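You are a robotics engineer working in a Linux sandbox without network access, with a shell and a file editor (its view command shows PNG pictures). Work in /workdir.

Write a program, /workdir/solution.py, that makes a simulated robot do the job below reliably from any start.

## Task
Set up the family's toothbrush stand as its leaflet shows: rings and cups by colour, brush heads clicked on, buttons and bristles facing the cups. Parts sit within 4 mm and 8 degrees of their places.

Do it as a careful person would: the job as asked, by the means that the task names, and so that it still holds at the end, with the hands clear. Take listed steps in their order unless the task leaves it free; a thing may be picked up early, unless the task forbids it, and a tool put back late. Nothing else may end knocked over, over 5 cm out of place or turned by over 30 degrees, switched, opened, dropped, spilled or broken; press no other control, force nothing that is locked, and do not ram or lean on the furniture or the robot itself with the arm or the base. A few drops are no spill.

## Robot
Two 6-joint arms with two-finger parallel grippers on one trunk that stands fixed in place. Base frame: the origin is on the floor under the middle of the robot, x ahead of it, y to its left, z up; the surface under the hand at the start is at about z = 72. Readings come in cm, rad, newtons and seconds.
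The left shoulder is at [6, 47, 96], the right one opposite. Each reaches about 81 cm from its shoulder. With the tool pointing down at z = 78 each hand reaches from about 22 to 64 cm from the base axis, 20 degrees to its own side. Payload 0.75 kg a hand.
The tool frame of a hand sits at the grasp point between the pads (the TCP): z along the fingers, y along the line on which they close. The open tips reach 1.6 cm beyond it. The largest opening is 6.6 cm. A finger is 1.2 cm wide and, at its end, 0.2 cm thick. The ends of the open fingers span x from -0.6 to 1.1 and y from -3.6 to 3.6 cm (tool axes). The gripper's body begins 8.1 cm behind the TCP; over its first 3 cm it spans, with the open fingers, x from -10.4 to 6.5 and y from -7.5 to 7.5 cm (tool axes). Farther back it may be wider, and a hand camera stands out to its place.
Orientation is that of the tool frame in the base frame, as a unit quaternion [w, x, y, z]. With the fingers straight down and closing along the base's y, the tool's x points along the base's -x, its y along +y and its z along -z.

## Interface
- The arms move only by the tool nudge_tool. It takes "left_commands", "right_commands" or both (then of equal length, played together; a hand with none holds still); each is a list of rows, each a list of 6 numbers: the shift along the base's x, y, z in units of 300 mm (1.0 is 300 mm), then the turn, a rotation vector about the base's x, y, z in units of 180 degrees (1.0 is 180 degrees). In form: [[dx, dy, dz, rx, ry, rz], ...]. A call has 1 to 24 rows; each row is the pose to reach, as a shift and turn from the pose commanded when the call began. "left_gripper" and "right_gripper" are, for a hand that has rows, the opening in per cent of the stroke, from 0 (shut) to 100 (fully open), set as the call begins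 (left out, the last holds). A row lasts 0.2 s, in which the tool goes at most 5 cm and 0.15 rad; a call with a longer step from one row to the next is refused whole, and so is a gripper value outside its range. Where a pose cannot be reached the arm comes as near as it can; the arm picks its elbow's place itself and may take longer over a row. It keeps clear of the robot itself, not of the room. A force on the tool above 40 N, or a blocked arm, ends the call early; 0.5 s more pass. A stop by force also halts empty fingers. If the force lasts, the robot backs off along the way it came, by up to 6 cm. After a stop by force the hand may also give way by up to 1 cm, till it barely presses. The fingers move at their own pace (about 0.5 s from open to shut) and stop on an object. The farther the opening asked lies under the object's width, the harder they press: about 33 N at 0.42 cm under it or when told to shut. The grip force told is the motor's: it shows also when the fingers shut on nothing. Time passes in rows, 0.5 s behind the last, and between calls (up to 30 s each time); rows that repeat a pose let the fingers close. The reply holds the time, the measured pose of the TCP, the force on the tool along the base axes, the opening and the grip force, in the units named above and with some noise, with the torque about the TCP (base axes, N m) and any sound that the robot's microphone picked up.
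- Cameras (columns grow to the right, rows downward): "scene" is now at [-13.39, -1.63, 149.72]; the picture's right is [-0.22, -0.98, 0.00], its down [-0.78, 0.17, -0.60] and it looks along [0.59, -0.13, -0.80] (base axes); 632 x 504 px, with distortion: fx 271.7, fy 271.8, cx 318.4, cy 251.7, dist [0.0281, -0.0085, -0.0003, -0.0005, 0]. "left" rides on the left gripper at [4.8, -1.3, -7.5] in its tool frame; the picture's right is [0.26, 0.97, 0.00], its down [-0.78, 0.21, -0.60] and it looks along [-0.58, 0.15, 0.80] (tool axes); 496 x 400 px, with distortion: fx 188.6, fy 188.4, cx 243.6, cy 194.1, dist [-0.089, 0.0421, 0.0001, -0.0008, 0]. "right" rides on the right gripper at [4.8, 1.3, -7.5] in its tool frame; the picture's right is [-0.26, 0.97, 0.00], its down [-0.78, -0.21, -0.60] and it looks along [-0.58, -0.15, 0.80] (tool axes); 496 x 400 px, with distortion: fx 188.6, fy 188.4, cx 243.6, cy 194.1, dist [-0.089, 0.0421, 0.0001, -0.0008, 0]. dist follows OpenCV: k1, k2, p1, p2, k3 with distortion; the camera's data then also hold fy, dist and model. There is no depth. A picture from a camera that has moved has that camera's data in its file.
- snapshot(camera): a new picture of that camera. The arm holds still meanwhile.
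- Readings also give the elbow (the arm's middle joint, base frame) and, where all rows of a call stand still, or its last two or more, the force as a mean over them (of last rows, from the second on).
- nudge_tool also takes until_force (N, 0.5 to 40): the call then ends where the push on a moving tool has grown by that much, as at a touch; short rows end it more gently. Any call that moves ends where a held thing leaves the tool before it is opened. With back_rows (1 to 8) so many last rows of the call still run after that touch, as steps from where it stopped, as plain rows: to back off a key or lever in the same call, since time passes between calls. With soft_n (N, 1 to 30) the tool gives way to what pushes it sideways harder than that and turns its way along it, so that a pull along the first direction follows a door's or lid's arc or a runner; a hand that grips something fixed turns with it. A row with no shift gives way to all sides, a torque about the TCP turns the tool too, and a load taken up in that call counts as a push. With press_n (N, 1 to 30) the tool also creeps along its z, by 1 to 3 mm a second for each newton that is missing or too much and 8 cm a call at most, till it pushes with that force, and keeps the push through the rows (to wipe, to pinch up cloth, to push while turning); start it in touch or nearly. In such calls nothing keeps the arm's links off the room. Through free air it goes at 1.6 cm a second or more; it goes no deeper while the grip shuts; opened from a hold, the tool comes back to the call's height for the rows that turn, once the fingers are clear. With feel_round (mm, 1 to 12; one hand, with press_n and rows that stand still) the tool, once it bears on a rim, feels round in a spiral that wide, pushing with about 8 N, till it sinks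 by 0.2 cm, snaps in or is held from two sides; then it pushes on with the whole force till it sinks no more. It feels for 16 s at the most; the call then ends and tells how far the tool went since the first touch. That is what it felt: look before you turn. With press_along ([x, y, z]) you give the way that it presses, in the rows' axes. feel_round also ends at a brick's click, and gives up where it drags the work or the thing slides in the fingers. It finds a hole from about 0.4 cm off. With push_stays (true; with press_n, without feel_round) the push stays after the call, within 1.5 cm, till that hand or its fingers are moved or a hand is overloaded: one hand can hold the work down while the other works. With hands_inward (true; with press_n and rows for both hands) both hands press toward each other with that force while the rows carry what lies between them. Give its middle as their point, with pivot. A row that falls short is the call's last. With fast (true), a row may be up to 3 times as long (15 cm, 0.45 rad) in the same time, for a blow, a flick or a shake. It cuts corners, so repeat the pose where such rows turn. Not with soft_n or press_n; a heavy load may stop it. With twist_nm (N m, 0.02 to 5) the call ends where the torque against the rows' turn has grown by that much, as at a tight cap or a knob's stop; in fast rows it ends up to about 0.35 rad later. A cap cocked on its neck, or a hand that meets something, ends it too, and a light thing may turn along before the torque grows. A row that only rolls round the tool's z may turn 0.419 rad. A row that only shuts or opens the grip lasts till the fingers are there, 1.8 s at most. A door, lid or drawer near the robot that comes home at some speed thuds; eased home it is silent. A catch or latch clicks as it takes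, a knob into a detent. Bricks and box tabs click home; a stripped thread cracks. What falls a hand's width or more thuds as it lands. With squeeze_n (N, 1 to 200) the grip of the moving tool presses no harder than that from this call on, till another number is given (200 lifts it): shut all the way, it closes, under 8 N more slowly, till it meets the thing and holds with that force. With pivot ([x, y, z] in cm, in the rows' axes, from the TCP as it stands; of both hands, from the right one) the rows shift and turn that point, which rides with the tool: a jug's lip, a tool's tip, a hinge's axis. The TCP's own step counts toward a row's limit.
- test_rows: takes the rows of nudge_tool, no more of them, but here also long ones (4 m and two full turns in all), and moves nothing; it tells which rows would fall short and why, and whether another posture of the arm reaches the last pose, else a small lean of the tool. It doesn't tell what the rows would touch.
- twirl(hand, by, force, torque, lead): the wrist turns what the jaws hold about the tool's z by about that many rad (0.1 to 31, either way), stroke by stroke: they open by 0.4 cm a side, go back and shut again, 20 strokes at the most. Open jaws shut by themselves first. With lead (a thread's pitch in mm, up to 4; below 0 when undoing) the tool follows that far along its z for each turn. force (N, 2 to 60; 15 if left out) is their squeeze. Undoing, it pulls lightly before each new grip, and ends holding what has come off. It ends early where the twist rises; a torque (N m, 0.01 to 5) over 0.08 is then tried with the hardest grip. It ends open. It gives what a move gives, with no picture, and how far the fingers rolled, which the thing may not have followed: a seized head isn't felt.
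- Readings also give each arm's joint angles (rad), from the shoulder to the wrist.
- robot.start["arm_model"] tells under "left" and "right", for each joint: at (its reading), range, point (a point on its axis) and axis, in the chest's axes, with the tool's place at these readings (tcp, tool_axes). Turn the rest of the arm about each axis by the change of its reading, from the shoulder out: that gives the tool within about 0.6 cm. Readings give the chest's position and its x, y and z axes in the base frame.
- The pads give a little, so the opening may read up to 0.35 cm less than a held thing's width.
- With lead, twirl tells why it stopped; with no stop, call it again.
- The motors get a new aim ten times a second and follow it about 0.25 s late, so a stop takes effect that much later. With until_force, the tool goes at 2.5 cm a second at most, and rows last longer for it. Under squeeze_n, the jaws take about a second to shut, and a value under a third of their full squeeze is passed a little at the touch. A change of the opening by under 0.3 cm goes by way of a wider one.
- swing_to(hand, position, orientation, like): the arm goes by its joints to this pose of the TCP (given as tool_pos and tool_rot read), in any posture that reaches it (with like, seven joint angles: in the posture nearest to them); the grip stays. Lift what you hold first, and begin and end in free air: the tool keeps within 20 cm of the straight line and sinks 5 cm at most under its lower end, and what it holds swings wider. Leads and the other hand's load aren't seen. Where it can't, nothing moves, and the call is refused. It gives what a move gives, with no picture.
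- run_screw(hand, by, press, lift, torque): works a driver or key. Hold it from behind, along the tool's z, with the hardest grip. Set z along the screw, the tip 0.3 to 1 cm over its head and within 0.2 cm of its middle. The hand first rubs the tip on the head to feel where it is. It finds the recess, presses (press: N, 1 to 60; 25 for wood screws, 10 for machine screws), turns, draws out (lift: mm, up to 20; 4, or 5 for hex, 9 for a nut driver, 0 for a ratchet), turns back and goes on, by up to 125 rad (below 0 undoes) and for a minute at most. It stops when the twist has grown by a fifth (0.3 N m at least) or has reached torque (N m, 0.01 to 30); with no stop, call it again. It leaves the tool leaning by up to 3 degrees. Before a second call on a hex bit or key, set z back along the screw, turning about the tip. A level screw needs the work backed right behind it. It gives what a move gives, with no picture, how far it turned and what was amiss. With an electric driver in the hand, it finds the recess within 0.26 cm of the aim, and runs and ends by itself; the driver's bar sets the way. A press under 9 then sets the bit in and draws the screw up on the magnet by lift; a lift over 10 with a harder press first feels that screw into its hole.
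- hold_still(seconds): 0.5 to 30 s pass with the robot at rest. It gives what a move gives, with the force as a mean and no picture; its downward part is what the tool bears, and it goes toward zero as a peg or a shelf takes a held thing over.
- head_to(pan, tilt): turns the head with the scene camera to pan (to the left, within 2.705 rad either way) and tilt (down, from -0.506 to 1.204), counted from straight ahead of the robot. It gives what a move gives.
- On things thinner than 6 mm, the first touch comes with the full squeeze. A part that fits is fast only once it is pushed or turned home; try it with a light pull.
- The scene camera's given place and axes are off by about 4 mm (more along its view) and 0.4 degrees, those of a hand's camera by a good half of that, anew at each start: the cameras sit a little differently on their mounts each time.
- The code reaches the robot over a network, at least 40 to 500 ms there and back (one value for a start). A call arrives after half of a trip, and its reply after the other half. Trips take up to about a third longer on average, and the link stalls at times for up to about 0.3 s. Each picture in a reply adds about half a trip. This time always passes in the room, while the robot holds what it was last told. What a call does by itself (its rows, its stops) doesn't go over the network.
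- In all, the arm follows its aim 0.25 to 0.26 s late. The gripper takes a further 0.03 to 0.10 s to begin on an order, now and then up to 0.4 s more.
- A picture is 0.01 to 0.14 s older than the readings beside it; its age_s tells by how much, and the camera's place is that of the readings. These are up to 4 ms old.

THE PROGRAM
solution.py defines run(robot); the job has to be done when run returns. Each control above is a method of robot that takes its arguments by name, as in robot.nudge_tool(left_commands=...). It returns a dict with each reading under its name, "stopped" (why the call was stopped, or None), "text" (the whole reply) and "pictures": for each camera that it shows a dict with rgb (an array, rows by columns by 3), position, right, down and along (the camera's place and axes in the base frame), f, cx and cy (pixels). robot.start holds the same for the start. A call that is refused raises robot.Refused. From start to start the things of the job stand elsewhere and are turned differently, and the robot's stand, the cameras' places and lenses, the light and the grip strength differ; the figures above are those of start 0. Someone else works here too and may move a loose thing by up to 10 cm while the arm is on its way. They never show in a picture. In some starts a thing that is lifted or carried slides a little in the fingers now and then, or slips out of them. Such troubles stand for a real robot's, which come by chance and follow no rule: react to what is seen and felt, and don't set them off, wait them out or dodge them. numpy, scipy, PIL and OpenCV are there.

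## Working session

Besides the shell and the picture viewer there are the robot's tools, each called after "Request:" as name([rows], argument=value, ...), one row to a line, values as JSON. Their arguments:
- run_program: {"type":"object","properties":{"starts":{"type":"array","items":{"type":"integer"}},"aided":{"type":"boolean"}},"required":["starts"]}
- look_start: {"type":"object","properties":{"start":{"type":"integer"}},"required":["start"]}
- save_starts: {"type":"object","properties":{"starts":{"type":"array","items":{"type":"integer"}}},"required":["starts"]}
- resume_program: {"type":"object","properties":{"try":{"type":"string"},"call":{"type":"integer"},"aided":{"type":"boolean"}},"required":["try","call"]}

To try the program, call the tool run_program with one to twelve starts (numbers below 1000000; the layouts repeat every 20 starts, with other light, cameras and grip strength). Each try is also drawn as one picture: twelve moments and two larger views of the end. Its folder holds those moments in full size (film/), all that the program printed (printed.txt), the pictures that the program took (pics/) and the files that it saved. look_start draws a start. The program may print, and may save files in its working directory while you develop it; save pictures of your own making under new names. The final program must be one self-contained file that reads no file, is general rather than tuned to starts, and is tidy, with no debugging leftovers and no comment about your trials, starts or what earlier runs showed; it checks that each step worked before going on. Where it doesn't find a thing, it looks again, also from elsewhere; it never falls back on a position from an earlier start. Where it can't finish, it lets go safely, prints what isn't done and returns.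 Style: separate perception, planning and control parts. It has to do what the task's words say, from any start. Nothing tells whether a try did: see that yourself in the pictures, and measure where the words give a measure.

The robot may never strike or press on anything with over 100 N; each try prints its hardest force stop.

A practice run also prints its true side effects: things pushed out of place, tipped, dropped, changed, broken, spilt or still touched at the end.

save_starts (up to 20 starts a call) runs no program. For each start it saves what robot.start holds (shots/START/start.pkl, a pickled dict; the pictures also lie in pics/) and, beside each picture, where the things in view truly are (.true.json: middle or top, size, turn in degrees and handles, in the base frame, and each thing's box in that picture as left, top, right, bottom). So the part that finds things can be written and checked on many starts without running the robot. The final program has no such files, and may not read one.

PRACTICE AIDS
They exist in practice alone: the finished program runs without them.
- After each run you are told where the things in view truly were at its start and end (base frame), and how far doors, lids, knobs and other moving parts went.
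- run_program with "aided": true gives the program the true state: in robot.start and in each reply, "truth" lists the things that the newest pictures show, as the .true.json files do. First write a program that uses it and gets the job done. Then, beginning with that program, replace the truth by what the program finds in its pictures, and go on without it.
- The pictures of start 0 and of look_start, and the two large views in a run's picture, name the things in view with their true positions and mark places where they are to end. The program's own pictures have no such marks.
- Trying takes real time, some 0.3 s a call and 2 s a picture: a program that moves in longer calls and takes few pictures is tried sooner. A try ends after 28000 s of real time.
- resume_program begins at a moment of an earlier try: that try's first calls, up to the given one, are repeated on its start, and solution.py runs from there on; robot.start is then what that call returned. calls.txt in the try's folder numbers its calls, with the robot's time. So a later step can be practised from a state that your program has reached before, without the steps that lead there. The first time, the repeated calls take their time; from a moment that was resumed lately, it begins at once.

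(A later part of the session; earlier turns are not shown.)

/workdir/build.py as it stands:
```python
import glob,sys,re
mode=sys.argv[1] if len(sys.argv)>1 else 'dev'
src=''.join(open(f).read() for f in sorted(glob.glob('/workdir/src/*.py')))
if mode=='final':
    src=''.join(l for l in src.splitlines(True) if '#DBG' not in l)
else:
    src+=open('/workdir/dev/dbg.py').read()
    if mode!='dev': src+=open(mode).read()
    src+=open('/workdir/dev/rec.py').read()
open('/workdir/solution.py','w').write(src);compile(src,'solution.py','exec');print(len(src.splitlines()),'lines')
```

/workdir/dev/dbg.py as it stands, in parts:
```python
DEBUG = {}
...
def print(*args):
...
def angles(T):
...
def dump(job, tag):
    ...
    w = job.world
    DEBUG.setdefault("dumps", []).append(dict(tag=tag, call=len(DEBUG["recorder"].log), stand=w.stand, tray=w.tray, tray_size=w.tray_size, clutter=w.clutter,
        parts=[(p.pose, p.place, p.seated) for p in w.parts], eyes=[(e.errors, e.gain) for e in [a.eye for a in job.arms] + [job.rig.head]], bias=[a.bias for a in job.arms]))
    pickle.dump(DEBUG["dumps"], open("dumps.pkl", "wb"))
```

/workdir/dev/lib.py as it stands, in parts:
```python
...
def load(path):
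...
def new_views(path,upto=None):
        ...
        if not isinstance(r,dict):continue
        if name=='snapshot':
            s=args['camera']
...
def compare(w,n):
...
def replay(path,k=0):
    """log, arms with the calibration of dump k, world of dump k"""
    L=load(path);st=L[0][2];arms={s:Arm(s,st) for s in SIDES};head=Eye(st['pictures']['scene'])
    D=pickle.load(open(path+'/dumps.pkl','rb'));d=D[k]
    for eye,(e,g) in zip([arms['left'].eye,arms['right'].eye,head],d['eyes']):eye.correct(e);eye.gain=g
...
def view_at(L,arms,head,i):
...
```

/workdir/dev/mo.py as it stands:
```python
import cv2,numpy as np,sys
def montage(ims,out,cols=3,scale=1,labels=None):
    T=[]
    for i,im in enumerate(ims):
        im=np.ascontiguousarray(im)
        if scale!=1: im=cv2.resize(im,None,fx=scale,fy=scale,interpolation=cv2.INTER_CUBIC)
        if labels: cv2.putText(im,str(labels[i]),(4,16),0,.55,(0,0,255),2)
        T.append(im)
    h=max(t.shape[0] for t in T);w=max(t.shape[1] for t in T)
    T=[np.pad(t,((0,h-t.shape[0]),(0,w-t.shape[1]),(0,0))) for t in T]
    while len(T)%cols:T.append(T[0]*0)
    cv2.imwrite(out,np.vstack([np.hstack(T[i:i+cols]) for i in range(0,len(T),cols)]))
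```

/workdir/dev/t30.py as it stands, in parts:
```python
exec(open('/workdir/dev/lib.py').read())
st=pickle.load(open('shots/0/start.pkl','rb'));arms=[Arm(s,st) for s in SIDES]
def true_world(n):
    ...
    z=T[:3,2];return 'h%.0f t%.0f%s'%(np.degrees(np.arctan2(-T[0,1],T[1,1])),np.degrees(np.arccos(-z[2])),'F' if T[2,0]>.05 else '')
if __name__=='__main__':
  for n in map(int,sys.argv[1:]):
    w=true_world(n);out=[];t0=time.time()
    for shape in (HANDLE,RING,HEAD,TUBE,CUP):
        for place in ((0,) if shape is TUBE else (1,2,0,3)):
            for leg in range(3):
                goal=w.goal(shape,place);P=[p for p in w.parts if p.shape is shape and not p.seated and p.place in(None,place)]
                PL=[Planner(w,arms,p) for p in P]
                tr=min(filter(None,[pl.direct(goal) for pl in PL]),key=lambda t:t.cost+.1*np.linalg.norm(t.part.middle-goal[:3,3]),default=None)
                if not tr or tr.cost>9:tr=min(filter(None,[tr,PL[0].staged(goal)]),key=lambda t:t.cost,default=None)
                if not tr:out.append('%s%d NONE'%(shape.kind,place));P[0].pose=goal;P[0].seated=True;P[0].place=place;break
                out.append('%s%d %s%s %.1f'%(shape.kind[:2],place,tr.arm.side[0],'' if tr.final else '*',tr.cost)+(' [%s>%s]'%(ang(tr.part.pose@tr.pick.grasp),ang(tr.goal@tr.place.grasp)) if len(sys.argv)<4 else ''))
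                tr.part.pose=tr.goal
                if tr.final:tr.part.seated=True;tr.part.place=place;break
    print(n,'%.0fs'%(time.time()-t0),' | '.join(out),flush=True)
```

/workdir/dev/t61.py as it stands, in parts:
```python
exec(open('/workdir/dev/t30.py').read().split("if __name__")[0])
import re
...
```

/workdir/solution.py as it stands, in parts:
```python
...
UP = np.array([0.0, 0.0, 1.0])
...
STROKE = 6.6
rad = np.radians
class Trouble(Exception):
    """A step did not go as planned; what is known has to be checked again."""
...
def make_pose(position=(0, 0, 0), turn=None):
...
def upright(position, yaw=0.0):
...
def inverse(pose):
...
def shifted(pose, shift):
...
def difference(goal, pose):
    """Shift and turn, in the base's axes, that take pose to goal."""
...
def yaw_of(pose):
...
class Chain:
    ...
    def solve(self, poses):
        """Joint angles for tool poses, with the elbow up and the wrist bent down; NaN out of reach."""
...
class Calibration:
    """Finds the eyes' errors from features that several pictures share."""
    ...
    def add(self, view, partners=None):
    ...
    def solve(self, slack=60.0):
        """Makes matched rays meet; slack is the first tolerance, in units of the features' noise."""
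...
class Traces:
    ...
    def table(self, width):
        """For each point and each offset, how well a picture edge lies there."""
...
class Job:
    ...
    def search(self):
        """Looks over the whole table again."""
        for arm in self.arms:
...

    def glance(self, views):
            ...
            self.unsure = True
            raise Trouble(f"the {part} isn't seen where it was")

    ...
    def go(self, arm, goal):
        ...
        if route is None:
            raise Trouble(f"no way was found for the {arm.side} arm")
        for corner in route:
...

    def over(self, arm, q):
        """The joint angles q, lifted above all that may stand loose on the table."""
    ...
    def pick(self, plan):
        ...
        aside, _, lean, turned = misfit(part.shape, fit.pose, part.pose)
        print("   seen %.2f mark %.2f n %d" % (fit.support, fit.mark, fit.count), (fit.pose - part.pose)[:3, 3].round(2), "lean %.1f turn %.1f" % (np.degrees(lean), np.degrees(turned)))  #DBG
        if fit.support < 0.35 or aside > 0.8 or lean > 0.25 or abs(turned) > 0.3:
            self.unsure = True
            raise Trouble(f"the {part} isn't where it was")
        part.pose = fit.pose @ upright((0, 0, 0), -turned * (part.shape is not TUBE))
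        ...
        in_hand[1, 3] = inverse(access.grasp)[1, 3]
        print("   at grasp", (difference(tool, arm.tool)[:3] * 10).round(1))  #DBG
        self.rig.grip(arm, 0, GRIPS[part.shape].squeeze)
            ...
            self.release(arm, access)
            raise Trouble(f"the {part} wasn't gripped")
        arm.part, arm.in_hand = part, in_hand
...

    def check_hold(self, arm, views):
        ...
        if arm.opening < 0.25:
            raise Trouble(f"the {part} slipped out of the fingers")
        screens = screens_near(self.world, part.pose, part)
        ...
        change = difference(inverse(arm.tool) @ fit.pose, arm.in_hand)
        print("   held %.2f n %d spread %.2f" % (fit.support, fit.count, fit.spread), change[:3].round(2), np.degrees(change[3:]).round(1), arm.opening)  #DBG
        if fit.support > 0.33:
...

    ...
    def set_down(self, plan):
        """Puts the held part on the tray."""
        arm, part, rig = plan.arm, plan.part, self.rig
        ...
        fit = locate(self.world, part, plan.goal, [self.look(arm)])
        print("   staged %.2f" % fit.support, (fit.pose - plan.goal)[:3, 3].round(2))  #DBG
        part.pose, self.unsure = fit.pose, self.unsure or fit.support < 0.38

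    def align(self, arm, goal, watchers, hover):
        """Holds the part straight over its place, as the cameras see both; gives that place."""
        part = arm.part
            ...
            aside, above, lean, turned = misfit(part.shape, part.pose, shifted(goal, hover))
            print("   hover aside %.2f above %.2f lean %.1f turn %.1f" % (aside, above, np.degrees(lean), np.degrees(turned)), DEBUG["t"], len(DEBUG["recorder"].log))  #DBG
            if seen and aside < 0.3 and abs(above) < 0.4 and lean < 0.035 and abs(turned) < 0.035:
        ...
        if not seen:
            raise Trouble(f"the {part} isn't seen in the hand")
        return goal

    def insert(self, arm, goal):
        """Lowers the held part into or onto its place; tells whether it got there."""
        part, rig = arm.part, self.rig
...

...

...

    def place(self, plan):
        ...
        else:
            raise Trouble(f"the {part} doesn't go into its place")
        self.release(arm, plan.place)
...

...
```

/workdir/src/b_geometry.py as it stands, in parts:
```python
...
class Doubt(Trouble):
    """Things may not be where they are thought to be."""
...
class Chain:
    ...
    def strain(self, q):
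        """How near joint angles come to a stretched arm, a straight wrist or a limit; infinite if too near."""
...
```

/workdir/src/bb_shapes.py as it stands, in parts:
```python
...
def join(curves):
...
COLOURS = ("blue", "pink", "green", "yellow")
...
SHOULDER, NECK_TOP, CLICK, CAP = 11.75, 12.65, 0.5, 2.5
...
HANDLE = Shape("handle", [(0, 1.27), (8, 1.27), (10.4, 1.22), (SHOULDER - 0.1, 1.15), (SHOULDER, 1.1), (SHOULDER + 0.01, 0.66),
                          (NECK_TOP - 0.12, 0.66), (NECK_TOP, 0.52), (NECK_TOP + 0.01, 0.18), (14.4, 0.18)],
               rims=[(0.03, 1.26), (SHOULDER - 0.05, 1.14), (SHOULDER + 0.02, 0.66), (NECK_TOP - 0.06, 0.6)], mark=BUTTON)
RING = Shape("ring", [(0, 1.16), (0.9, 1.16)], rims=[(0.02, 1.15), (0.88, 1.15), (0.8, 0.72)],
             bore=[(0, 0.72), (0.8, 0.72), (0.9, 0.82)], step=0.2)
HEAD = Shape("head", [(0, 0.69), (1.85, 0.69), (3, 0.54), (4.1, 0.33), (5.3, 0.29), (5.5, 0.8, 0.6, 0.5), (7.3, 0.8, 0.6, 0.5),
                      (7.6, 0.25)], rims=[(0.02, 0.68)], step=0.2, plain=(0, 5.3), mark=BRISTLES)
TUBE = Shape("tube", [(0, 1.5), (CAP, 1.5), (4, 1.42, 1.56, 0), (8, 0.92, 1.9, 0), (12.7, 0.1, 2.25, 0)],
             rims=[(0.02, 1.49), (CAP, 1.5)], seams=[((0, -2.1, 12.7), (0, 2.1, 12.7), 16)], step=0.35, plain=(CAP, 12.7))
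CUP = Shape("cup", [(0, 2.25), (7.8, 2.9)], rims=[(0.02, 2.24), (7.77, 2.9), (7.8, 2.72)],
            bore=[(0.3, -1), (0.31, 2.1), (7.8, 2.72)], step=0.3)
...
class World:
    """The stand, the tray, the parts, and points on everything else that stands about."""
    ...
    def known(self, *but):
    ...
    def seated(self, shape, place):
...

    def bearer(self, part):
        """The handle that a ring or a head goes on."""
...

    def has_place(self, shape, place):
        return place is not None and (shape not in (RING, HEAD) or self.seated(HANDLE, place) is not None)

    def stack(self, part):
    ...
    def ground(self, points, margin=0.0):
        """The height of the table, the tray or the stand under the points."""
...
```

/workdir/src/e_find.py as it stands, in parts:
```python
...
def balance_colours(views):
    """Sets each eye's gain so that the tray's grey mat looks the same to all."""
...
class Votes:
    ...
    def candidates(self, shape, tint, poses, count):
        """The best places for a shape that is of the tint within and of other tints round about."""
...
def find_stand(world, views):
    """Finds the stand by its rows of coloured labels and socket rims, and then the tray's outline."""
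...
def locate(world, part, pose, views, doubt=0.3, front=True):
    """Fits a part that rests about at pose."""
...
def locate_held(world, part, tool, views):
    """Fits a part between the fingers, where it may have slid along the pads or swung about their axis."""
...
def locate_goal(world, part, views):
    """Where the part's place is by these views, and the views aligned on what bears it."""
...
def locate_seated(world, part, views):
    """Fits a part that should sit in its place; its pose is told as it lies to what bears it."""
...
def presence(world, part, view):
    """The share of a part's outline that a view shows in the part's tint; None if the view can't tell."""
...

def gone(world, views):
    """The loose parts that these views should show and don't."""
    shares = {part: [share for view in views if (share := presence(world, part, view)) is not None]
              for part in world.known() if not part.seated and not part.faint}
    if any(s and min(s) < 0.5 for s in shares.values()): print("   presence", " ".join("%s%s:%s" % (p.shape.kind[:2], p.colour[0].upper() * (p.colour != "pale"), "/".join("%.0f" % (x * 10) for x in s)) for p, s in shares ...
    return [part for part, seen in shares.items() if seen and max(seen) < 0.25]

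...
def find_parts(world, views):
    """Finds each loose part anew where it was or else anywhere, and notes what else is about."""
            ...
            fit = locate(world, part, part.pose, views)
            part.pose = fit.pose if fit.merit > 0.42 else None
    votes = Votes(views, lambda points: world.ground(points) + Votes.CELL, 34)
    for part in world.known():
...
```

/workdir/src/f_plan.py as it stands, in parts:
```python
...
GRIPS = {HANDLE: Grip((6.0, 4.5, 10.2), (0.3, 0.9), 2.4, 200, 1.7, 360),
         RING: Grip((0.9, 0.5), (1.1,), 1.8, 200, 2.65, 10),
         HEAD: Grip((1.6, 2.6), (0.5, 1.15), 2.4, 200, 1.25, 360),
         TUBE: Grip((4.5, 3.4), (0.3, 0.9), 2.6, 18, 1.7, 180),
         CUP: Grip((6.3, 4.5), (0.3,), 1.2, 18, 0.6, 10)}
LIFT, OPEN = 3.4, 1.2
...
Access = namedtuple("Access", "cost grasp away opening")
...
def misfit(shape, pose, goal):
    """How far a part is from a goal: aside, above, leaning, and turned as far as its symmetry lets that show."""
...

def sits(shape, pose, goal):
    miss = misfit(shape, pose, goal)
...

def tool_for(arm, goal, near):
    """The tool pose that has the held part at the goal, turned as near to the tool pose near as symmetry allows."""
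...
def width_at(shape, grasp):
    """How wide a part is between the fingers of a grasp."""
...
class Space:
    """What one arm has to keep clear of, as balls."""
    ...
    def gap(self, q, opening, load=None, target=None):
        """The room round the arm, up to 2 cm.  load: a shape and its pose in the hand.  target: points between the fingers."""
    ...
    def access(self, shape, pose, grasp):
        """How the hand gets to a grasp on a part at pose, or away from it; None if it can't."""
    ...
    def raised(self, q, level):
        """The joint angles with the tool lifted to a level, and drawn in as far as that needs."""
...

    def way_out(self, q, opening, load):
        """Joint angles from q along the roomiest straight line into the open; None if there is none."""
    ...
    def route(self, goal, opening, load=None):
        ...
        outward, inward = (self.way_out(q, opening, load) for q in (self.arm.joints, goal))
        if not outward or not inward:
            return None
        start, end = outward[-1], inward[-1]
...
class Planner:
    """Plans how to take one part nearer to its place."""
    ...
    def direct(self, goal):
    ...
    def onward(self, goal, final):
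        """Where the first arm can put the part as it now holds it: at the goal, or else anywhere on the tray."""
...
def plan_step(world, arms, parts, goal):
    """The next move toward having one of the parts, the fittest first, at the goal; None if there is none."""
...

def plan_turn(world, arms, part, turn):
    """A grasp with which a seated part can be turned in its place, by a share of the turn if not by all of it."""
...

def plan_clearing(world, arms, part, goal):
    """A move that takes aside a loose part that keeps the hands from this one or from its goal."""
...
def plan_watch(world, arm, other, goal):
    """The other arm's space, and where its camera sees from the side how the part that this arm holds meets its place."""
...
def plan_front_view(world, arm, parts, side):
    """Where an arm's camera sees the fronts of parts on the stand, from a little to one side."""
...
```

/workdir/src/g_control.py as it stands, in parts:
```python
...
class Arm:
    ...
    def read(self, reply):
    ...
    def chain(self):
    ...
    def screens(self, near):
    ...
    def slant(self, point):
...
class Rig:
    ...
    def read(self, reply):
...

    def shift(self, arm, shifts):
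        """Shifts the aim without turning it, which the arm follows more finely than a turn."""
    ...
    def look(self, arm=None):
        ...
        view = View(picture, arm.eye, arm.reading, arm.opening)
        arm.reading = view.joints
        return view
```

```bash
cd /workdir; python3 - <<'EOF'
def sub(path, old, new):
    s=open(path).read()
    assert s.count(old)==1, (path, old, s.count(old))
    open(path,'w').write(s.replace(old,new))
s=open('src/f_plan.py').read()
i=s.index('def sits(');j=s.index('def tool_for(')
s=s[:i]+'''def sits(shape, pose, goal, slack=1.0):
    """Whether a part is in its place and wants a small turn at the most."""
    limits = np.array([0.35, 0.6 if shape is HEAD else 0.35, rad(12 if shape is RING else 5), rad(45)])
    return (np.abs(misfit(shape, pose, goal)) < slack * limits).all()


def turns_of(world, part):
    """How far a seated part is turned, and what turns with it: a handle and the head clicked on it are one."""
    brush = [p for p in world.stack(part) if p.shape.mark]
    together = brush if part in brush and any(p.clicked for p in brush) else [part]
    return np.array([misfit(p.shape, p.pose, world.goal(p)).turned for p in together])


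'''+s[j:]
i=s.index('def plan_turn(');j=s.index('def plan_clearing(')
s=s[:i]+s[j:]
open('src/f_plan.py','w').write(s)
sub('src/f_plan.py','''        if not outward or not inward:
''','''        if not outward or not inward or self.gap(goal, opening, load) < -0.3:
''')
sub('src/f_plan.py','''    def way_out(self''','''    def over(self, q):
        """The joint angles with the tool in the open above all that may stand loose on the table."""
        lifted = (self.raised(q, self.world.stand[2, 3] + level) for level in (15, 19, 23))
        return next((high for high in lifted if self.gap(high, STROKE) > OPEN), q)

    def way_out(self''')
sub('src/bb_shapes.py','''        return place is not None and (shape not in (RING, HEAD) or self.seated(HANDLE, place) is not None)
''','''        """Whether all that has to be on a place before this shape is there."""
        return place is not None and all(self.seated(below, place) for below in {RING: [HANDLE], HEAD: [HANDLE, RING]}.get(shape, []))
''')
sub('src/e_find.py','''def gone(world, views):
    """The loose parts that these views should show and don't."""
    shares = {part: [share for view in views if (share := presence(world, part, view)) is not None]
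              for part in world.known() if not part.seated and not part.faint}
''','''def gone(world, parts, views):
    """Those of the parts that these views should show and don't."""
    shares = {part: [share for view in views if (share := presence(world, part, view)) is not None] for part in parts}
''')
sub('src/e_find.py','''            part.pose = fit.pose if fit.merit > 0.42 else None
''','''            part.pose, part.faint = (fit.pose, part.faint) if fit.merit > 0.42 else (None, False)
''')
sub('src/g_control.py','''    def shift(self, arm, shifts):''','''    def turn(self, arm, point, angle):
        """Turns the tool about the vertical through a point."""
        turns = [upright(point, share * angle) @ make_pose(-point) for share in np.linspace(0, 1, int(abs(angle) / 0.05) + 2)[1:]]
        route = arm.chain.solve(np.array(turns) @ arm.tool)
        if not np.isfinite(route).all():
            raise Trouble("a turn is out of reach")
        self.travel({arm: route}, 0.6, free=False)

    def shift(self, arm, shifts):''')
EOF
cat > src/h_task.py <<'EOF'


# ======================================================================================
# The job: moving about, looking, handling the parts, and the order of it all
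# ======================================================================================

# Hand poses for the left arm (x, y, z, heading, tilt, roll), and the shifts by which one survey differs from the next.
SURVEY = [(58, 15, 98, -90, 40, 180), (63, 24, 100, -55, 45, 180), (47, 19, 98, -60, 45, 180), (41, 24, 100, -40, -15, 45),
          (49, 39, 98, -100, 30, 0), (48, 41, 98, 70, 10, 180), (43, 13, 97, -10, 40, 180), (38, 39, 98, -95, -10, 0),
          (26, 25, 98, 15, 20, 90)]
SURVEY_SHIFTS = [(0, 0, 0), (0, 0, 2), (-3, 3, 3), (2, 5, 2)]
PARKED = (30, 42, 100, -35, 10, 0)
STEPS = [(shape, place) for shape in (HANDLE, RING, HEAD, TUBE, CUP) for place in ((0,) if shape is TUBE else (1, 2, 0, 3))]


class Mover:
    """Takes the arms about, round all that is in the way."""

    def __init__(self, rig, world):
        self.rig, self.world = rig, world

    def visit(self, arm, goals, space=None):
        """Takes an arm to the first of some joint angles to which there is a way; tells whether there was one."""
        space = space or Space(self.world, arm, self.rig.other(arm))
        for goal in goals:
            route = space.route(goal, arm.opening, arm.part and (arm.part.shape, arm.in_hand))
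            if route is not None:
                for waypoints, pace in route:
                    self.rig.travel({arm: waypoints}, pace)
                return True
        return False

    def go(self, arm, goal):
        if not np.isfinite(goal).all() or not self.visit(arm, [goal]):
            raise Trouble(f"no way was found for the {arm.side} arm")

    def go_to(self, arm, tool):
        self.go(arm, arm.chain.solve(tool))

    def go_over(self, arm, tool):
        self.go(arm, Space(self.world, arm).over(arm.chain.solve(tool)))

    def parked(self, arm):
        return np.abs(arm.joints - arm.stance(*PARKED)).max() < 0.08

    def park(self, *arms):
        for arm in arms:
            if not self.parked(arm):
                self.go(arm, arm.stance(*PARKED))


class Scout:
    """Takes the pictures that keep what is known of the table true."""

    def __init__(self, rig, world, mover):
        self.rig, self.world, self.mover, self.arms = rig, world, mover, rig.arms
        self.shifts = itertools.chain(SURVEY_SHIFTS[:1], itertools.cycle(SURVEY_SHIFTS[1:]))

    def look(self, arm=None):
        view = self.rig.look(arm)
        view.screens = [screen for other in self.arms if other is not arm for screen in other.screens(near=bool(arm))]
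        return view

    def open_up(self, arm):
        if arm.opening < STROKE - 0.3:
            self.rig.grip(arm, STROKE)

    def survey(self):
        """Views of the whole table, from other places than the last time; the head's comes last."""
        views, shift = [self.look(arm) for arm in self.arms], np.r_[next(self.shifts), 0, 0, 0]
        for stance in SURVEY:
            self.rig.travel({arm: [arm.stance(*stance + shift)] for arm in self.arms})
            views += [self.look(arm) for arm in self.arms]
        self.rig.travel({arm: [arm.stance(*PARKED)] for arm in self.arms})
        return views + [self.look(arm) for arm in self.arms] + [self.look()]

    def get_bearings(self):
        """Calibrates the cameras and finds the stand and the parts."""
        views = self.survey()
        calibration = Calibration([arm.eye for arm in self.arms] + [self.rig.head])
        for view in views:
            calibration.add(view)
        calibration.solve()
        for view in views:
            view.screens = []
        balance_colours(views)
        find_stand(self.world, views)
        self.take_stock(views)
        self.world.pins = np.array([p.pose[:3, 3] for p in self.world.known() if p.shape is HEAD]).reshape(-1, 3)

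    def search(self):
        """Looks over the whole table again."""
        self.mover.park(*self.arms)
        for arm in self.arms:
            self.open_up(arm)
        self.take_stock(self.survey())

    def take_stock(self, views):
        find_parts(self.world, views)
        self.miss(views[-1:])
        dump(self, "survey")  #DBG

    def miss(self, views):
        """The loose parts that don't show where they were.  Unless one is then found elsewhere, it is just faint."""
        parts = gone(self.world, [part for part in self.world.known() if not part.seated and not part.faint], views)
        for part in parts:
            part.faint = True
        return parts

    def glance(self, arm):
        """Makes sure that no loose part has left its spot; gives the arm's view."""
        view = self.look(arm)
        for part in self.miss([view, self.look()]):
            raise Doubt(f"the {part} isn't seen where it was")
        return view

    def watch(self, arm, goal):
        """Brings the other arm's camera to the place of the part that this arm holds; gives the arms that see it."""
        other = self.rig.other(arm)
        space, options = plan_watch(self.world, arm, other, goal)
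        if not self.mover.visit(other, [q for _, q in options], space):
            return [arm]
        self.open_up(other)
        return [arm, other]

    def inspect(self, parts):
        """Close views of the fronts of parts on the stand."""
        views = []
        for side in (-1, 1):
            options = [(cost + 1.5 * self.mover.parked(arm), arm, q) for arm in self.arms
                       for cost, q in plan_front_view(self.world, arm, parts, side)]
            for _, arm, q in sorted(options, key=lambda option: option[0]):
                self.mover.park(self.rig.other(arm))
                if self.mover.visit(arm, [q]):
                    self.open_up(arm)
                    views.append(self.look(arm))
                    break
        return views

    def check(self, part, views=()):
        """Finds out whether a part sits in its place, and how it and those stacked with it are turned."""
        world = self.world
        stack = world.stack(part)
        fronts = [] if part.shape is CUP and len(views) > 1 else self.inspect(stack)
        for i, each in enumerate(stack if fronts or views else ()):
            fit, goal = locate_seated(world, each, fronts + list(views)), world.goal(each)
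            print("   seat", each, "%.2f mark %.2f n %d fronts %d" % (fit.support, fit.mark, fit.count, len(fronts)), "aside %.2f above %.2f lean %.1f turn %.1f" % tuple(misfit(each.shape, fit.pose, goal) * np.array([1, 1, 57.3, 57.3])), DEBUG["t"], len(DEBUG["recorder"].log))  #DBG
            if each.shape.mark and fronts and fit.mark < 0.3:
                fit.pose = fit.pose @ upright((0, 0, 0), rad(120) - misfit(each.shape, fit.pose, goal).turned)
            seen = fit.support > 0.3 or each.seated and (fit.support > 0.2 or fit.count < 30)
            each.seated = seen and (each.clicked or sits(each.shape, fit.pose, goal, 1 + each.seated))
            each.pose = upright(np.r_[fit.pose[:2, 3], goal[2, 3]], yaw_of(fit.pose)) if each.seated else fit.pose
            if not each.seated:
                for rider in stack[i:]:
                    rider.seated = False
                if not seen:
                    raise Doubt(f"the {each} isn't seen in its place")
                return


class Worker:
    """Picks parts up, and puts them down or in their places."""

    # Where a part is aimed at, time after time, when it doesn't go into its place.
    AIMS = 0.12 * np.array([(0, 0, 0), (0, 0, 0), (1, 0, 0), (0, 1, 0), (-1, 0, 0), (0, -1, 0)])

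    def __init__(self, rig, world, mover, scout):
        self.rig, self.world, self.mover, self.scout = rig, world, mover, scout

    def approach(self, arm, part, access):
        """Brings the open hand before a part, and makes sure of where that is."""
        ready = shifted(part.pose @ access.grasp, access.away)
        self.mover.park(self.rig.other(arm))
        self.mover.go_over(arm, ready)
        self.rig.grip(arm, access.opening)
        self.scout.glance(arm)
        self.mover.go_to(arm, ready)
        fit = locate(self.world, part, part.pose, [self.scout.glance(arm)], 0.25, front=False)
        miss = misfit(part.shape, fit.pose, part.pose)
        print("   seen %.2f n %d" % (fit.support, fit.count), (fit.pose - part.pose)[:3, 3].round(2), "lean %.1f" % np.degrees(miss.lean), DEBUG["t"], len(DEBUG["recorder"].log))  #DBG
        if fit.support < 0.33 or miss.lean > 0.25:
            raise Doubt(f"the {part} isn't where it was")
        part.pose = fit.pose
        if miss.aside > 0.5:
            raise Trouble(f"the {part} has moved")

    def take(self, arm, part, access):
        """Closes the fingers on a part where it rests."""
        rig = self.rig
        self.approach(arm, part, access)
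        tool = shifted(part.pose @ access.grasp, -UP * 0.15 * (part.shape is RING))
        rig.straight(arm, shifted(tool, access.away * 0.25))
        rig.straight(arm, tool, 0.5, free=False)
        if np.linalg.norm(difference(tool, arm.tool)[:3]) > 0.2:
            rig.straight(arm, tool, 0.5, free=False)
        in_hand = inverse(arm.tool) @ part.pose
        in_hand[1, 3] = inverse(access.grasp)[1, 3]
        print("   at grasp", (difference(tool, arm.tool)[:3] * 10).round(1))  #DBG
        rig.grip(arm, 0, GRIPS[part.shape].squeeze)
        print("   gripped", arm.opening, round(width_at(part.shape, access.grasp), 2), (difference(tool, arm.tool)[:3] * 10).round(1), len(DEBUG["recorder"].log))  #DBG
        if not -0.6 < arm.opening - width_at(part.shape, access.grasp) < 0.35:
            self.release(arm, access)
            raise Doubt(f"the {part} wasn't gripped")
        arm.part, arm.in_hand = part, in_hand

    def release(self, arm, access):
        arm.part = None
        self.rig.grip(arm, access.opening)
        self.rig.straight(arm, shifted(arm.tool, access.away))

    def check_hold(self, arm, views=None):
        """Makes sure that the part is still in the hand, and finds how it lies there; tells whether it was seen."""
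        part = arm.part
        if arm.opening < 0.25:
            raise Doubt(f"the {part} slipped out of the fingers")
        fit = locate_held(self.world, part, arm.tool, views or [self.scout.look(arm)])
        change = difference(inverse(arm.tool) @ fit.pose, arm.in_hand)  #DBG
        print("   held %.2f n %d spread %.2f" % (fit.support, fit.count, fit.spread), change[:3].round(2), np.degrees(change[3:]).round(1), arm.opening)  #DBG
        if fit.support > 0.33:
            part.pose, arm.in_hand = fit.pose, inverse(arm.tool) @ fit.pose
        return fit.support > 0.33

    def set_down(self, plan):
        """Puts the held part on the tray."""
        arm, part = plan.arm, plan.part
        self.mover.go_to(arm, shifted(tool_for(arm, plan.goal, plan.goal @ plan.place.grasp), UP * 2.5))
        self.check_hold(arm)
        tool = tool_for(arm, plan.goal, arm.tool)
        self.rig.straight(arm, shifted(tool, UP * 0.5), 0.5)
        self.rig.straight(arm, shifted(tool, -UP * 0.25), 0.3, free=False)
        pose = tool @ arm.in_hand
        self.release(arm, plan.place)
        fit = locate(self.world, part, pose, [self.scout.look(arm)], front=False)
        print("   staged %.2f" % fit.support, (fit.pose - pose)[:3, 3].round(2), DEBUG["t"], len(DEBUG["recorder"].log))  #DBG
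        part.pose = fit.pose
        if fit.support < 0.38:
            raise Doubt(f"the {part} isn't seen where it was put")

    def align(self, arm, watchers, hover):
        """Holds the part straight over its place, as the cameras see both; gives that place."""
        part = arm.part
        for _ in range(4):
            views = [self.scout.look(watcher) for watcher in watchers]
            for view in views[1:]:
                view.doubt = 0.25
            goal, views = locate_goal(self.world, part, views)
            seen = self.check_hold(arm, views)
            miss = misfit(part.shape, part.pose, shifted(goal, hover))
            print("   hover aside %.2f above %.2f lean %.1f turn %.1f" % tuple(miss * np.array([1, 1, 57.3, 57.3])), DEBUG["t"], len(DEBUG["recorder"].log))  #DBG
            if seen and (np.abs(miss) < [0.3, 0.4, 0.035, 0.035]).all():
                break
            self.rig.straight(arm, shifted(tool_for(arm, goal, arm.tool), hover), 0.5)
        if not seen:
            raise Trouble(f"the {part} isn't seen in the hand")
        return goal

    def insert(self, arm, goal):
        """Lowers the held part into or onto its place; tells whether it got there."""
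        part, rig = arm.part, self.rig
        depth = GRIPS[part.shape].depth

        def left():
            return part.pose[2, 3] - goal[2, 3]

        if part.shape is RING:
            depth, tool = NECK_TOP - SHOULDER, tool_for(arm, goal, arm.tool)
            rig.straight(arm, shifted(tool, UP * (depth + 0.4)), 0.4)
            rig.straight(arm, shifted(tool, UP * (depth - 0.7)), 0.3, free=False)
        else:
            rig.glide(arm, arm.in_hand[:3, 3], goal[:3, 3] + UP * (depth + 0.05))
        if left() > depth - 0.33:
            rig.shift(arm, [-UP * 0.2, -UP * 0.4])
            print("   again", ((part.pose - goal)[:3, 3] * 10).round(1), arm.force)  #DBG
        if left() > depth - 0.33:
            return False
        rig.straight(arm, shifted(arm.tool, -UP * (left() + 0.3)), 0.3, free=False)
        print("   down", ((part.pose - goal)[:3, 3] * 10).round(1), arm.force, DEBUG["t"], len(DEBUG["recorder"].log))  #DBG
        return left() < 0.45

    def place(self, plan):
        """Puts the held part in its place."""
        arm, part, rig = plan.arm, plan.part, self.rig
        hover = UP * GRIPS[part.shape].depth + (0.7 * UP if part.shape is RING else -1.2 * arm.slant(plan.goal[:3, 3]))
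        tool = shifted(tool_for(arm, plan.goal, plan.goal @ plan.place.grasp), hover)
        self.mover.go_to(arm, shifted(tool, UP * 1.2))
        self.check_hold(arm)
        rig.straight(arm, shifted(tool_for(arm, plan.goal, tool), hover), 0.5)
        watchers = self.scout.watch(arm, plan.goal)
        for aim in self.AIMS:
            goal = self.align(arm, watchers, hover)
            if self.insert(arm, shifted(goal, aim)):
                self.release(arm, plan.place)
                return self.scout.check(part, [self.scout.look(watcher) for watcher in watchers])
            rig.straight(arm, shifted(arm.tool, UP * (goal[2, 3] + hover[2] - part.pose[2, 3])), 0.5, free=False)
            rig.straight(arm, shifted(tool_for(arm, goal, arm.tool), hover), 0.5)
        raise Trouble(f"the {part} doesn't go into its place")

    def put(self, plan):
        (self.place if plan.final else self.set_down)(plan)

    def transfer(self, plan):
        self.take(plan.arm, plan.part, plan.pick)
        self.rig.straight(plan.arm, shifted(plan.arm.tool, UP * LIFT), 0.6)
        self.check_hold(plan.arm)
        self.put(plan)

    def carry_on(self, arm, goal, final):
        """Plans anew for a part that is still in the hand."""
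        self.mover.park(self.rig.other(arm))
        self.check_hold(arm)
        plan = Planner(self.world, [arm], arm.part).onward(goal, final)
        if not plan:
            raise Trouble(f"there is no room to put the {arm.part} down")
        self.put(plan)

    def let_go(self, arm):
        """Lowers a part that can't be put anywhere else to what is under it."""
        cloud = arm.part.cloud
        try:
            self.rig.straight(arm, shifted(arm.tool, -UP * (cloud[:, 2] - self.world.ground(cloud)).min()), 0.4, free=False)
        finally:
            self.release(arm, Access(0, None, UP * LIFT, min(arm.opening + 1.5, STROKE)))
        raise Doubt("a part had to be let go")

    def adjust(self, part):
        """Turns a seated part in its place, and clicks a head on."""
        turn = -turns_of(self.world, part).mean()
        plan = Planner(self.world, self.rig.arms, part).direct(part.pose @ upright((0, 0, 0), turn))
        if not plan:
            raise Trouble(f"the {part} can't be gripped in its place")
        print("adjust", part, part.place, plan.arm.side, "%.1f by %.1f" % (plan.cost, np.degrees(turn)), angles(part.pose @ plan.pick.grasp), DEBUG["t"], len(DEBUG["recorder"].log))  #DBG
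        arm = plan.arm
        self.take(arm, part, plan.pick)
        try:
            if abs(turn) > rad(1):
                self.rig.turn(arm, part.pose[:3, 3], turn)
            if part.shape is HEAD and not part.clicked:
                self.rig.press(arm, arm.in_hand[:3, 3], (4, 8, 12, 15, 18, 22))
        finally:
            self.release(arm, plan.place)
        self.scout.check(part)


class Job:
    """Works through the leaflet's steps, and takes up again what goes wrong."""

    MOVES = 10

    def __init__(self, robot):
        self.rig, self.world = Rig(robot), World()
        self.mover = Mover(self.rig, self.world)
        self.scout = Scout(self.rig, self.world, self.mover)
        self.worker = Worker(self.rig, self.world, self.mover, self.scout)
        self.mishaps, self.unsure, self.moves = (Trouble, robot.Refused), False, Counter()

    def attempt(self, action, *arguments):
        """Tells whether an action went well.  If not, notes what has to be looked for again."""
        try:
            action(*arguments)
            return True
        except self.mishaps as mishap:
            print(f"Setback: {mishap}.")
            setback(self)  #DBG
            self.unsure |= isinstance(mishap, Doubt)
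        for arm in self.rig.arms:
            if arm.part:
                self.rig.grip(arm, 0, GRIPS[arm.part.shape].squeeze)
                if arm.opening < 0.25:
                    arm.part.pose, arm.part, self.unsure = None, None, True
        return False

    def done(self, shape, place):
        part = self.world.seated(shape, place)
        if not part or shape is HEAD and not part.clicked:
            return False
        turns = turns_of(self.world, part)
        return np.abs(turns).max() < rad(4.5) or abs(turns.mean()) < rad(2)

    def advance(self, shape, place):
        """Makes one move toward having a step done."""
        world = self.world
        if self.unsure or not (world.seated(shape, place) or candidates(world, shape, place)):
            self.scout.search()
            self.unsure = False
        if world.seated(shape, place):
            return self.worker.adjust(world.seated(shape, place))
        parts = candidates(world, shape, place)
        if not parts:
            self.moves[shape, place] += 2
            raise Trouble(f"a {shape.kind} isn't found")
        goal = world.goal(parts[0], place)
        if parts[0].place == place and sits(shape, parts[0].pose, goal, 1.5):
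            self.scout.check(parts[0])
        if not parts[0].seated:
            self.carry(plan_step(world, self.rig.arms, parts, goal), parts, place, goal)

    def carry(self, plan, parts, place, goal):
        """Carries out a transfer, and sees to it that the hand is empty afterwards."""
        if not plan:
            raise Doubt(f"no grasp is found for the {parts[0]}")
        print(plan.part, place, plan.arm.side, "final" if plan.final else "staged", "%.1f" % plan.cost, angles(plan.part.pose @ plan.pick.grasp), angles(plan.goal @ plan.place.grasp), DEBUG["t"], len(DEBUG["recorder"].log))  #DBG
        if plan.part in parts:
            self.world.assign(plan.part, place)
        self.attempt(self.worker.transfer, plan)
        for final in (plan.final, False, False):
            if plan.arm.part:
                self.attempt(self.worker.carry_on, plan.arm, goal, final)
        if plan.arm.part:
            self.worker.let_go(plan.arm)

    def work(self, steps):
        """Keeps at the first of the steps that is open and hasn't used up its moves."""
        while todo := [s for s in steps if self.world.has_place(*s) and not self.done(*s) and self.moves[s] < self.MOVES]:
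            self.moves[todo[0]] += 1
            self.attempt(self.advance, *todo[0])
            dump(self, "step")  #DBG

    def recheck(self, parts):
        for part in parts:
            if part.seated:
                self.attempt(self.scout.check, part)

    def look_back(self):
        """Looks closely at any part that, from afar, seems to have left its place."""
        self.mover.park(*self.rig.arms)
        self.recheck(gone(self.world, self.world.known(), [self.scout.look()]))

    def do(self):
        """Gives the steps that aren't done."""
        if not any(self.attempt(self.scout.get_bearings) for _ in SURVEY_SHIFTS):
            return STEPS
        self.unsure = len(self.world.known()) < len(self.world.parts)
        self.work([step for step in STEPS if step[0] is not CUP])
        self.recheck([part for part in self.world.parts if part.shape is HEAD])
        self.work(STEPS)
        self.attempt(self.look_back)
        self.work(STEPS)
        for arm in self.rig.arms:
            self.attempt(self.mover.park, arm)
        dump(self, "end")  #DBG
        return [step for step in STEPS if not self.done(*step)]


def run(robot):
    undone = Job(robot).do()
    for shape, place in undone:
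        print(f"Not done: the {shape.kind}" + ("." if shape is TUBE else f" of the {COLOURS[place]} place."))
    if not undone:
        print("The stand is set up.")
EOF
python3 - <<'EOF'
def sub(path, old, new):
    s=open(path).read()
    assert s.count(old)==1, (path, old, s.count(old))
    open(path,'w').write(s.replace(old,new))
sub('/workdir/src/bb_shapes.py','''    def bearer(self, part):''','''    def assign(self, part, place):
        for other in self.parts:
            if other.shape is part.shape and other.place == place:
                other.place = None
        part.place = place

    def bearer(self, part):''')
sub('/workdir/src/g_control.py','''        arm.reading = view.joints
''','''        arm.reading = view.joints
        if arm.part:
            arm.part.pose = arm.tool @ arm.in_hand
''')
s=open('/workdir/dev/dbg.py').read()
s=s.replace("job.arms","job.rig.arms").replace("parts=[(p.pose, p.place, p.seated) for p in w.parts]","parts=[(p.pose, p.place, p.seated) for p in w.parts], clicked=[p.clicked for p in w.parts]")
s+='''

def setback(job):
    DEBUG["setbacks"] = DEBUG.get("setbacks", 0) + 1
    print("   at", DEBUG["t"], len(DEBUG["recorder"].log))
    if DEBUG["setbacks"] > 12 or DEBUG["t"] > 3000:
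        raise RuntimeError("dev cap")
'''
open('/workdir/dev/dbg.py','w').write(s)
EOF
python3 build.py dev; python3 -m pyflakes solution.py 2>/dev/null | head
```

```text
2335 lines
```

```bash
cd /workdir; export OMP_NUM_THREADS=1 OPENBLAS_NUM_THREADS=1
cat > dev/t62.py <<'EOF'
# finder on the first survey of recorded runs
exec(open('/workdir/dev/lib.py').read())
import builtins
quiet='-v' not in sys.argv
for r in [a for a in sys.argv[1:] if a!='-v']:
    L,arms,head,w=replay(r);V=[view_at(L,arms,head,i) for i in range(len(L)) if L[i][0]=='snapshot' and i<pickle.load(open(r+'/dumps.pkl','rb'))[0]['call']]
    for p in w.parts:p.pose=None
    t0=time.time()
    if quiet:print=lambda *a:None
    find_parts(w,V);print=builtins.print
    print(r[5:],'%.0fs'%(time.time()-t0),compare(w,int(r.split('start')[1])),flush=True)
EOF
cat > dev/t30.py.new <<'EOF'
EOF
python3 - <<'EOF'
s=open('/workdir/dev/t30.py').read()
i=s.index("if __name__")
s=s[:i]+'''if __name__=='__main__':
  for a in arms:
    for sh in SURVEY_SHIFTS:
        bad=[(i,round(float(a.chain.strain(a.stance(*np.array(p)+np.r_[sh,0,0,0]))),1)) for i,p in enumerate(SURVEY) if not a.chain.strain(a.stance(*np.array(p)+np.r_[sh,0,0,0]))<3]
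        if bad and a is arms[0] and sys.argv[1]=='0':print(sh,bad)
  for n in map(int,sys.argv[1:]):
    w=true_world(n);out=[];t0=time.time()
    for shape,place in STEPS:
        for leg in range(4):
            P=candidates(w,shape,place);goal=w.goal(P[0],place);tr=plan_step(w,arms,P,goal)
            if not tr:out.append('%s%d NONE'%(shape.kind,place));P[0].pose=goal;P[0].seated=True;w.assign(P[0],place);break
            out.append('%s%d%s%s%.0f'%(shape.kind[:2] if tr.part.shape is shape else '['+str(tr.part)+']',place,tr.arm.side[0],'' if tr.final else '*',tr.cost))
            tr.part.pose=tr.goal
            if tr.part in P:w.assign(tr.part,place)
            if tr.final:
                tr.part.seated=True
                if shape is not CUP and shape is not RING:
                    c=[min([c for a in arms for c,q in plan_front_view(w,a,w.stack(tr.part),side)],default=99) for side in(-1,1)]
                    ad=[Planner(w,arms,p).direct(p.pose@upright((0,0,0),.1)) for p in w.stack(tr.part) if p.shape is not RING]
                    out[-1]+='(v%.0f,%.0f a%s)'%(*c,','.join('%.0f'%x.cost if x else 'X' for x in ad))
                break
    print(n,'%.0fs'%(time.time()-t0),' '.join(out),flush=True)
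'''
open('/workdir/dev/t30.py','w').write(s)
EOF
rm dev/t30.py.new
(python3 dev/t62.py runs/015_start{0,1,10,2,3,7} > /tmp/a.txt 2>&1 &) ; timeout 560 python3 dev/t30.py 0 3 4 11 14 > /tmp/b.txt 2>&1; cat /tmp/b.txt /tmp/a.txt
```

```text
0 87s ha1l3(v3,3 a2) ha2r3(v3,2 a3) ha0l1(v3,3 a1) ha3r1(v2,3 a1) ri1l2 ri2r*7 ri2r3 ri0l3 ri3r1 he1l1(v3,3 a9,0) he2r5(v3,3 a9,1) he0l1(v3,3 a7,0) he3r6(v3,3 a7,0) tu0r*10 tu0l8(v3,3 aX) cu1l1 cu2l2 cu0r*1 cu0l1 cu3r0
3 69s ha1l2(v3,3 a1) ha2r5(v3,3 a5) ha0l0(v3,3 a1) ha3r1(v3,3 a2) ri1l6 ri2r*6 ri2l3 ri0l0 ri3r2 he1l0(v3,3 a7,0) he2l4(v3,3 a11,2) he0l1(v3,3 a6,0) he3r5(v3,3 a8,0) tu0r*5 tu0l5(v3,3 a8) cu1l1 cu2l1 cu0r*1 cu0l1 cu3r1
4 79s ha1l3(v3,3 a2) ha2r3(v3,2 a3) ha0l1(v3,3 a1) ha3r1(v2,3 a1) ri1l5 ri2r*7 ri2r2 ri0l1 ri3r1 he1l1(v3,3 a9,0) he2r5(v3,3 a9,1) he0l1(v3,3 a7,0) he3r2(v3,3 a7,0) tu0r*9 tu0l8(v3,3 aX) cu1l1 cu2l2 cu0r*1 cu0l1 cu3r0
11 81s ha1l1(v3,3 a1) ha2l5(v3,3 a3) ha0r*5 ha0l1(v4,3 a0) ha3r2(v3,2 a4) ri1l2 ri2l1 ri0l1 ri3l*4 ri3l3 he1l0(v3,3 a6,0) he2l1(v3,3 a9,0) he0l2(v4,3 a5,0) he3l4(v3,3 a10,1) tu0r*5 tu0l4(v3,3 a6) cu1l0 cu2l1 cu0r*4 cu0l0 cu3r1
14 54s ha1l2(v3,3 a1) ha2r5(v3,3 a5) ha0l0(v3,3 a1) ha3r1(v3,3 a2) ri1l8 ri2l3 ri0l1 ri3r2 he1l0(v3,3 a7,0) he2l4(v3,3 a11,2) he0l3(v3,3 a6,0) he3r8(v3,3 a8,0) tube0 NONE cu1l0 cu2l1 cu0l8 cu3r1
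015_start0 27s ha(-1 1 -1 y-1) riB(2 2 -4 L16) cuB(1 2 -2) ha(1 3 -2 y-1) riP(-0 2 0) cuP(0 1 -1) ha(-1 1 -2 y-0) riG(-0 3 0) cuG(-1 2 -3) ha(1 3 -2 y-2) riY(0 3 -0) cuY(0 2 -2) tuO(1 2 0 y-0) he(-1 1 -1 y2) he(-1 3 -0 y-3) he(-0 2 -0 y-4)
015_start1 17s ha(0 5 1 y-1) riB(3 3 0) cuB(6 3 -1) ha(6 4 -0 y-1) riP(2 2 -1) cuP(1 2 -1) ha(-0 5 1 y-1) riG(4 2 -1) cuG(0 4 -1) ha(6 4 0 y-1) riY(3 3 0) cuY(5 2 -0) tuO(7 3 1 y0) he(1 3 -0 y8) he(2 4 1 y0) he(3 3 1 y-3)
015_start10 19s ha(-7 2 1 y-1) riB(-5 0 3) cuB(-5 1 3) ha(-5 3 1 y0) riP(-6 0 2) cuP(-6 1 2) ha(-6 2 1 y-1) riG(-4 1 1 L4) cuG(-6 2 1) ha(-5 3 1 y-1) riY(-5 0 3) cuY(-5 2 3) tuO(-4 1 3 y-0) he(-6 1 2 y-7) he(-6 2 2 y4) he(-6 1 2 y1)
015_start2 15s ha(0 -3 3 y-2) riB(-2 -0 3) cuB(-3 -1 3) ha(-3 -2 3 y-1) riP(-1 -0 3) cuP(0 0 3) ha(1 -2 2 y-2) riG(-2 -0 3 L3) cuG(1 -1 3) ha(-3 -2 2 y-2) riY(-1 -0 3) cuY(-2 0 3) tuO(-4 -1 3 y-1) he(-1 -1 3 y-3) he(-2 -0 4 y3) he(-2 -1 3 y-6)
015_start3 20s ha(-2 2 1 y-2) riB(-0 2 2) cuB(1 2 2) ha(0 3 1 y1) riP(-0 1 2) cuP(-1 1 2) ha(-2 2 1 y-2) riG(-0 2 -1 L15) cuG(-2 1 1) ha(1 3 2 y-1) riY(-1 2 2 L5) cuY(1 2 1) tuO(1 2 4 y-1) he(-1 1 2 y1) he(-1 2 2 y-5) he(-1 2 2 y-0)
015_start7 15s ha(3 2 2 y-2) riB(4 1 2) cuB(4 2 2) ha(5 3 2 y0) riP(3 1 2) cuP(3 1 2) ha(2 2 2 y-2) riG(5 2 2) cuG(3 2 1) ha(4 3 2 y-1) riY(4 1 2) cuY(4 3 -2) tuO(4 3 4 y-0) he(3 2 3 y-2) he(3 2 2 y-3) he(3 2 2 y-4)
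```

```bash
cd /workdir; cat > dev/exp21.py <<'EOF'


def run(robot):
    job = Job(robot)
    job.scout.get_bearings()
    steps = [(HANDLE, 1), (RING, 1), (HEAD, 1)]
    job.work(steps)
    head = job.world.seated(HEAD, 1)
    print("EXPERIMENT twist head")
    plan = Planner(job.world, job.rig.arms, head).direct(head.pose @ upright((0, 0, 0), rad(20)))
    job.worker.take(plan.arm, head, plan.pick)
    job.rig.turn(plan.arm, head.pose[:3, 3], rad(20))
    job.worker.release(plan.arm, plan.place)
    job.scout.check(head)
    print("EXPERIMENT repair")
    job.work(steps)
EOF
python3 build.py dev/exp21.py
```

```text
2351 lines
```

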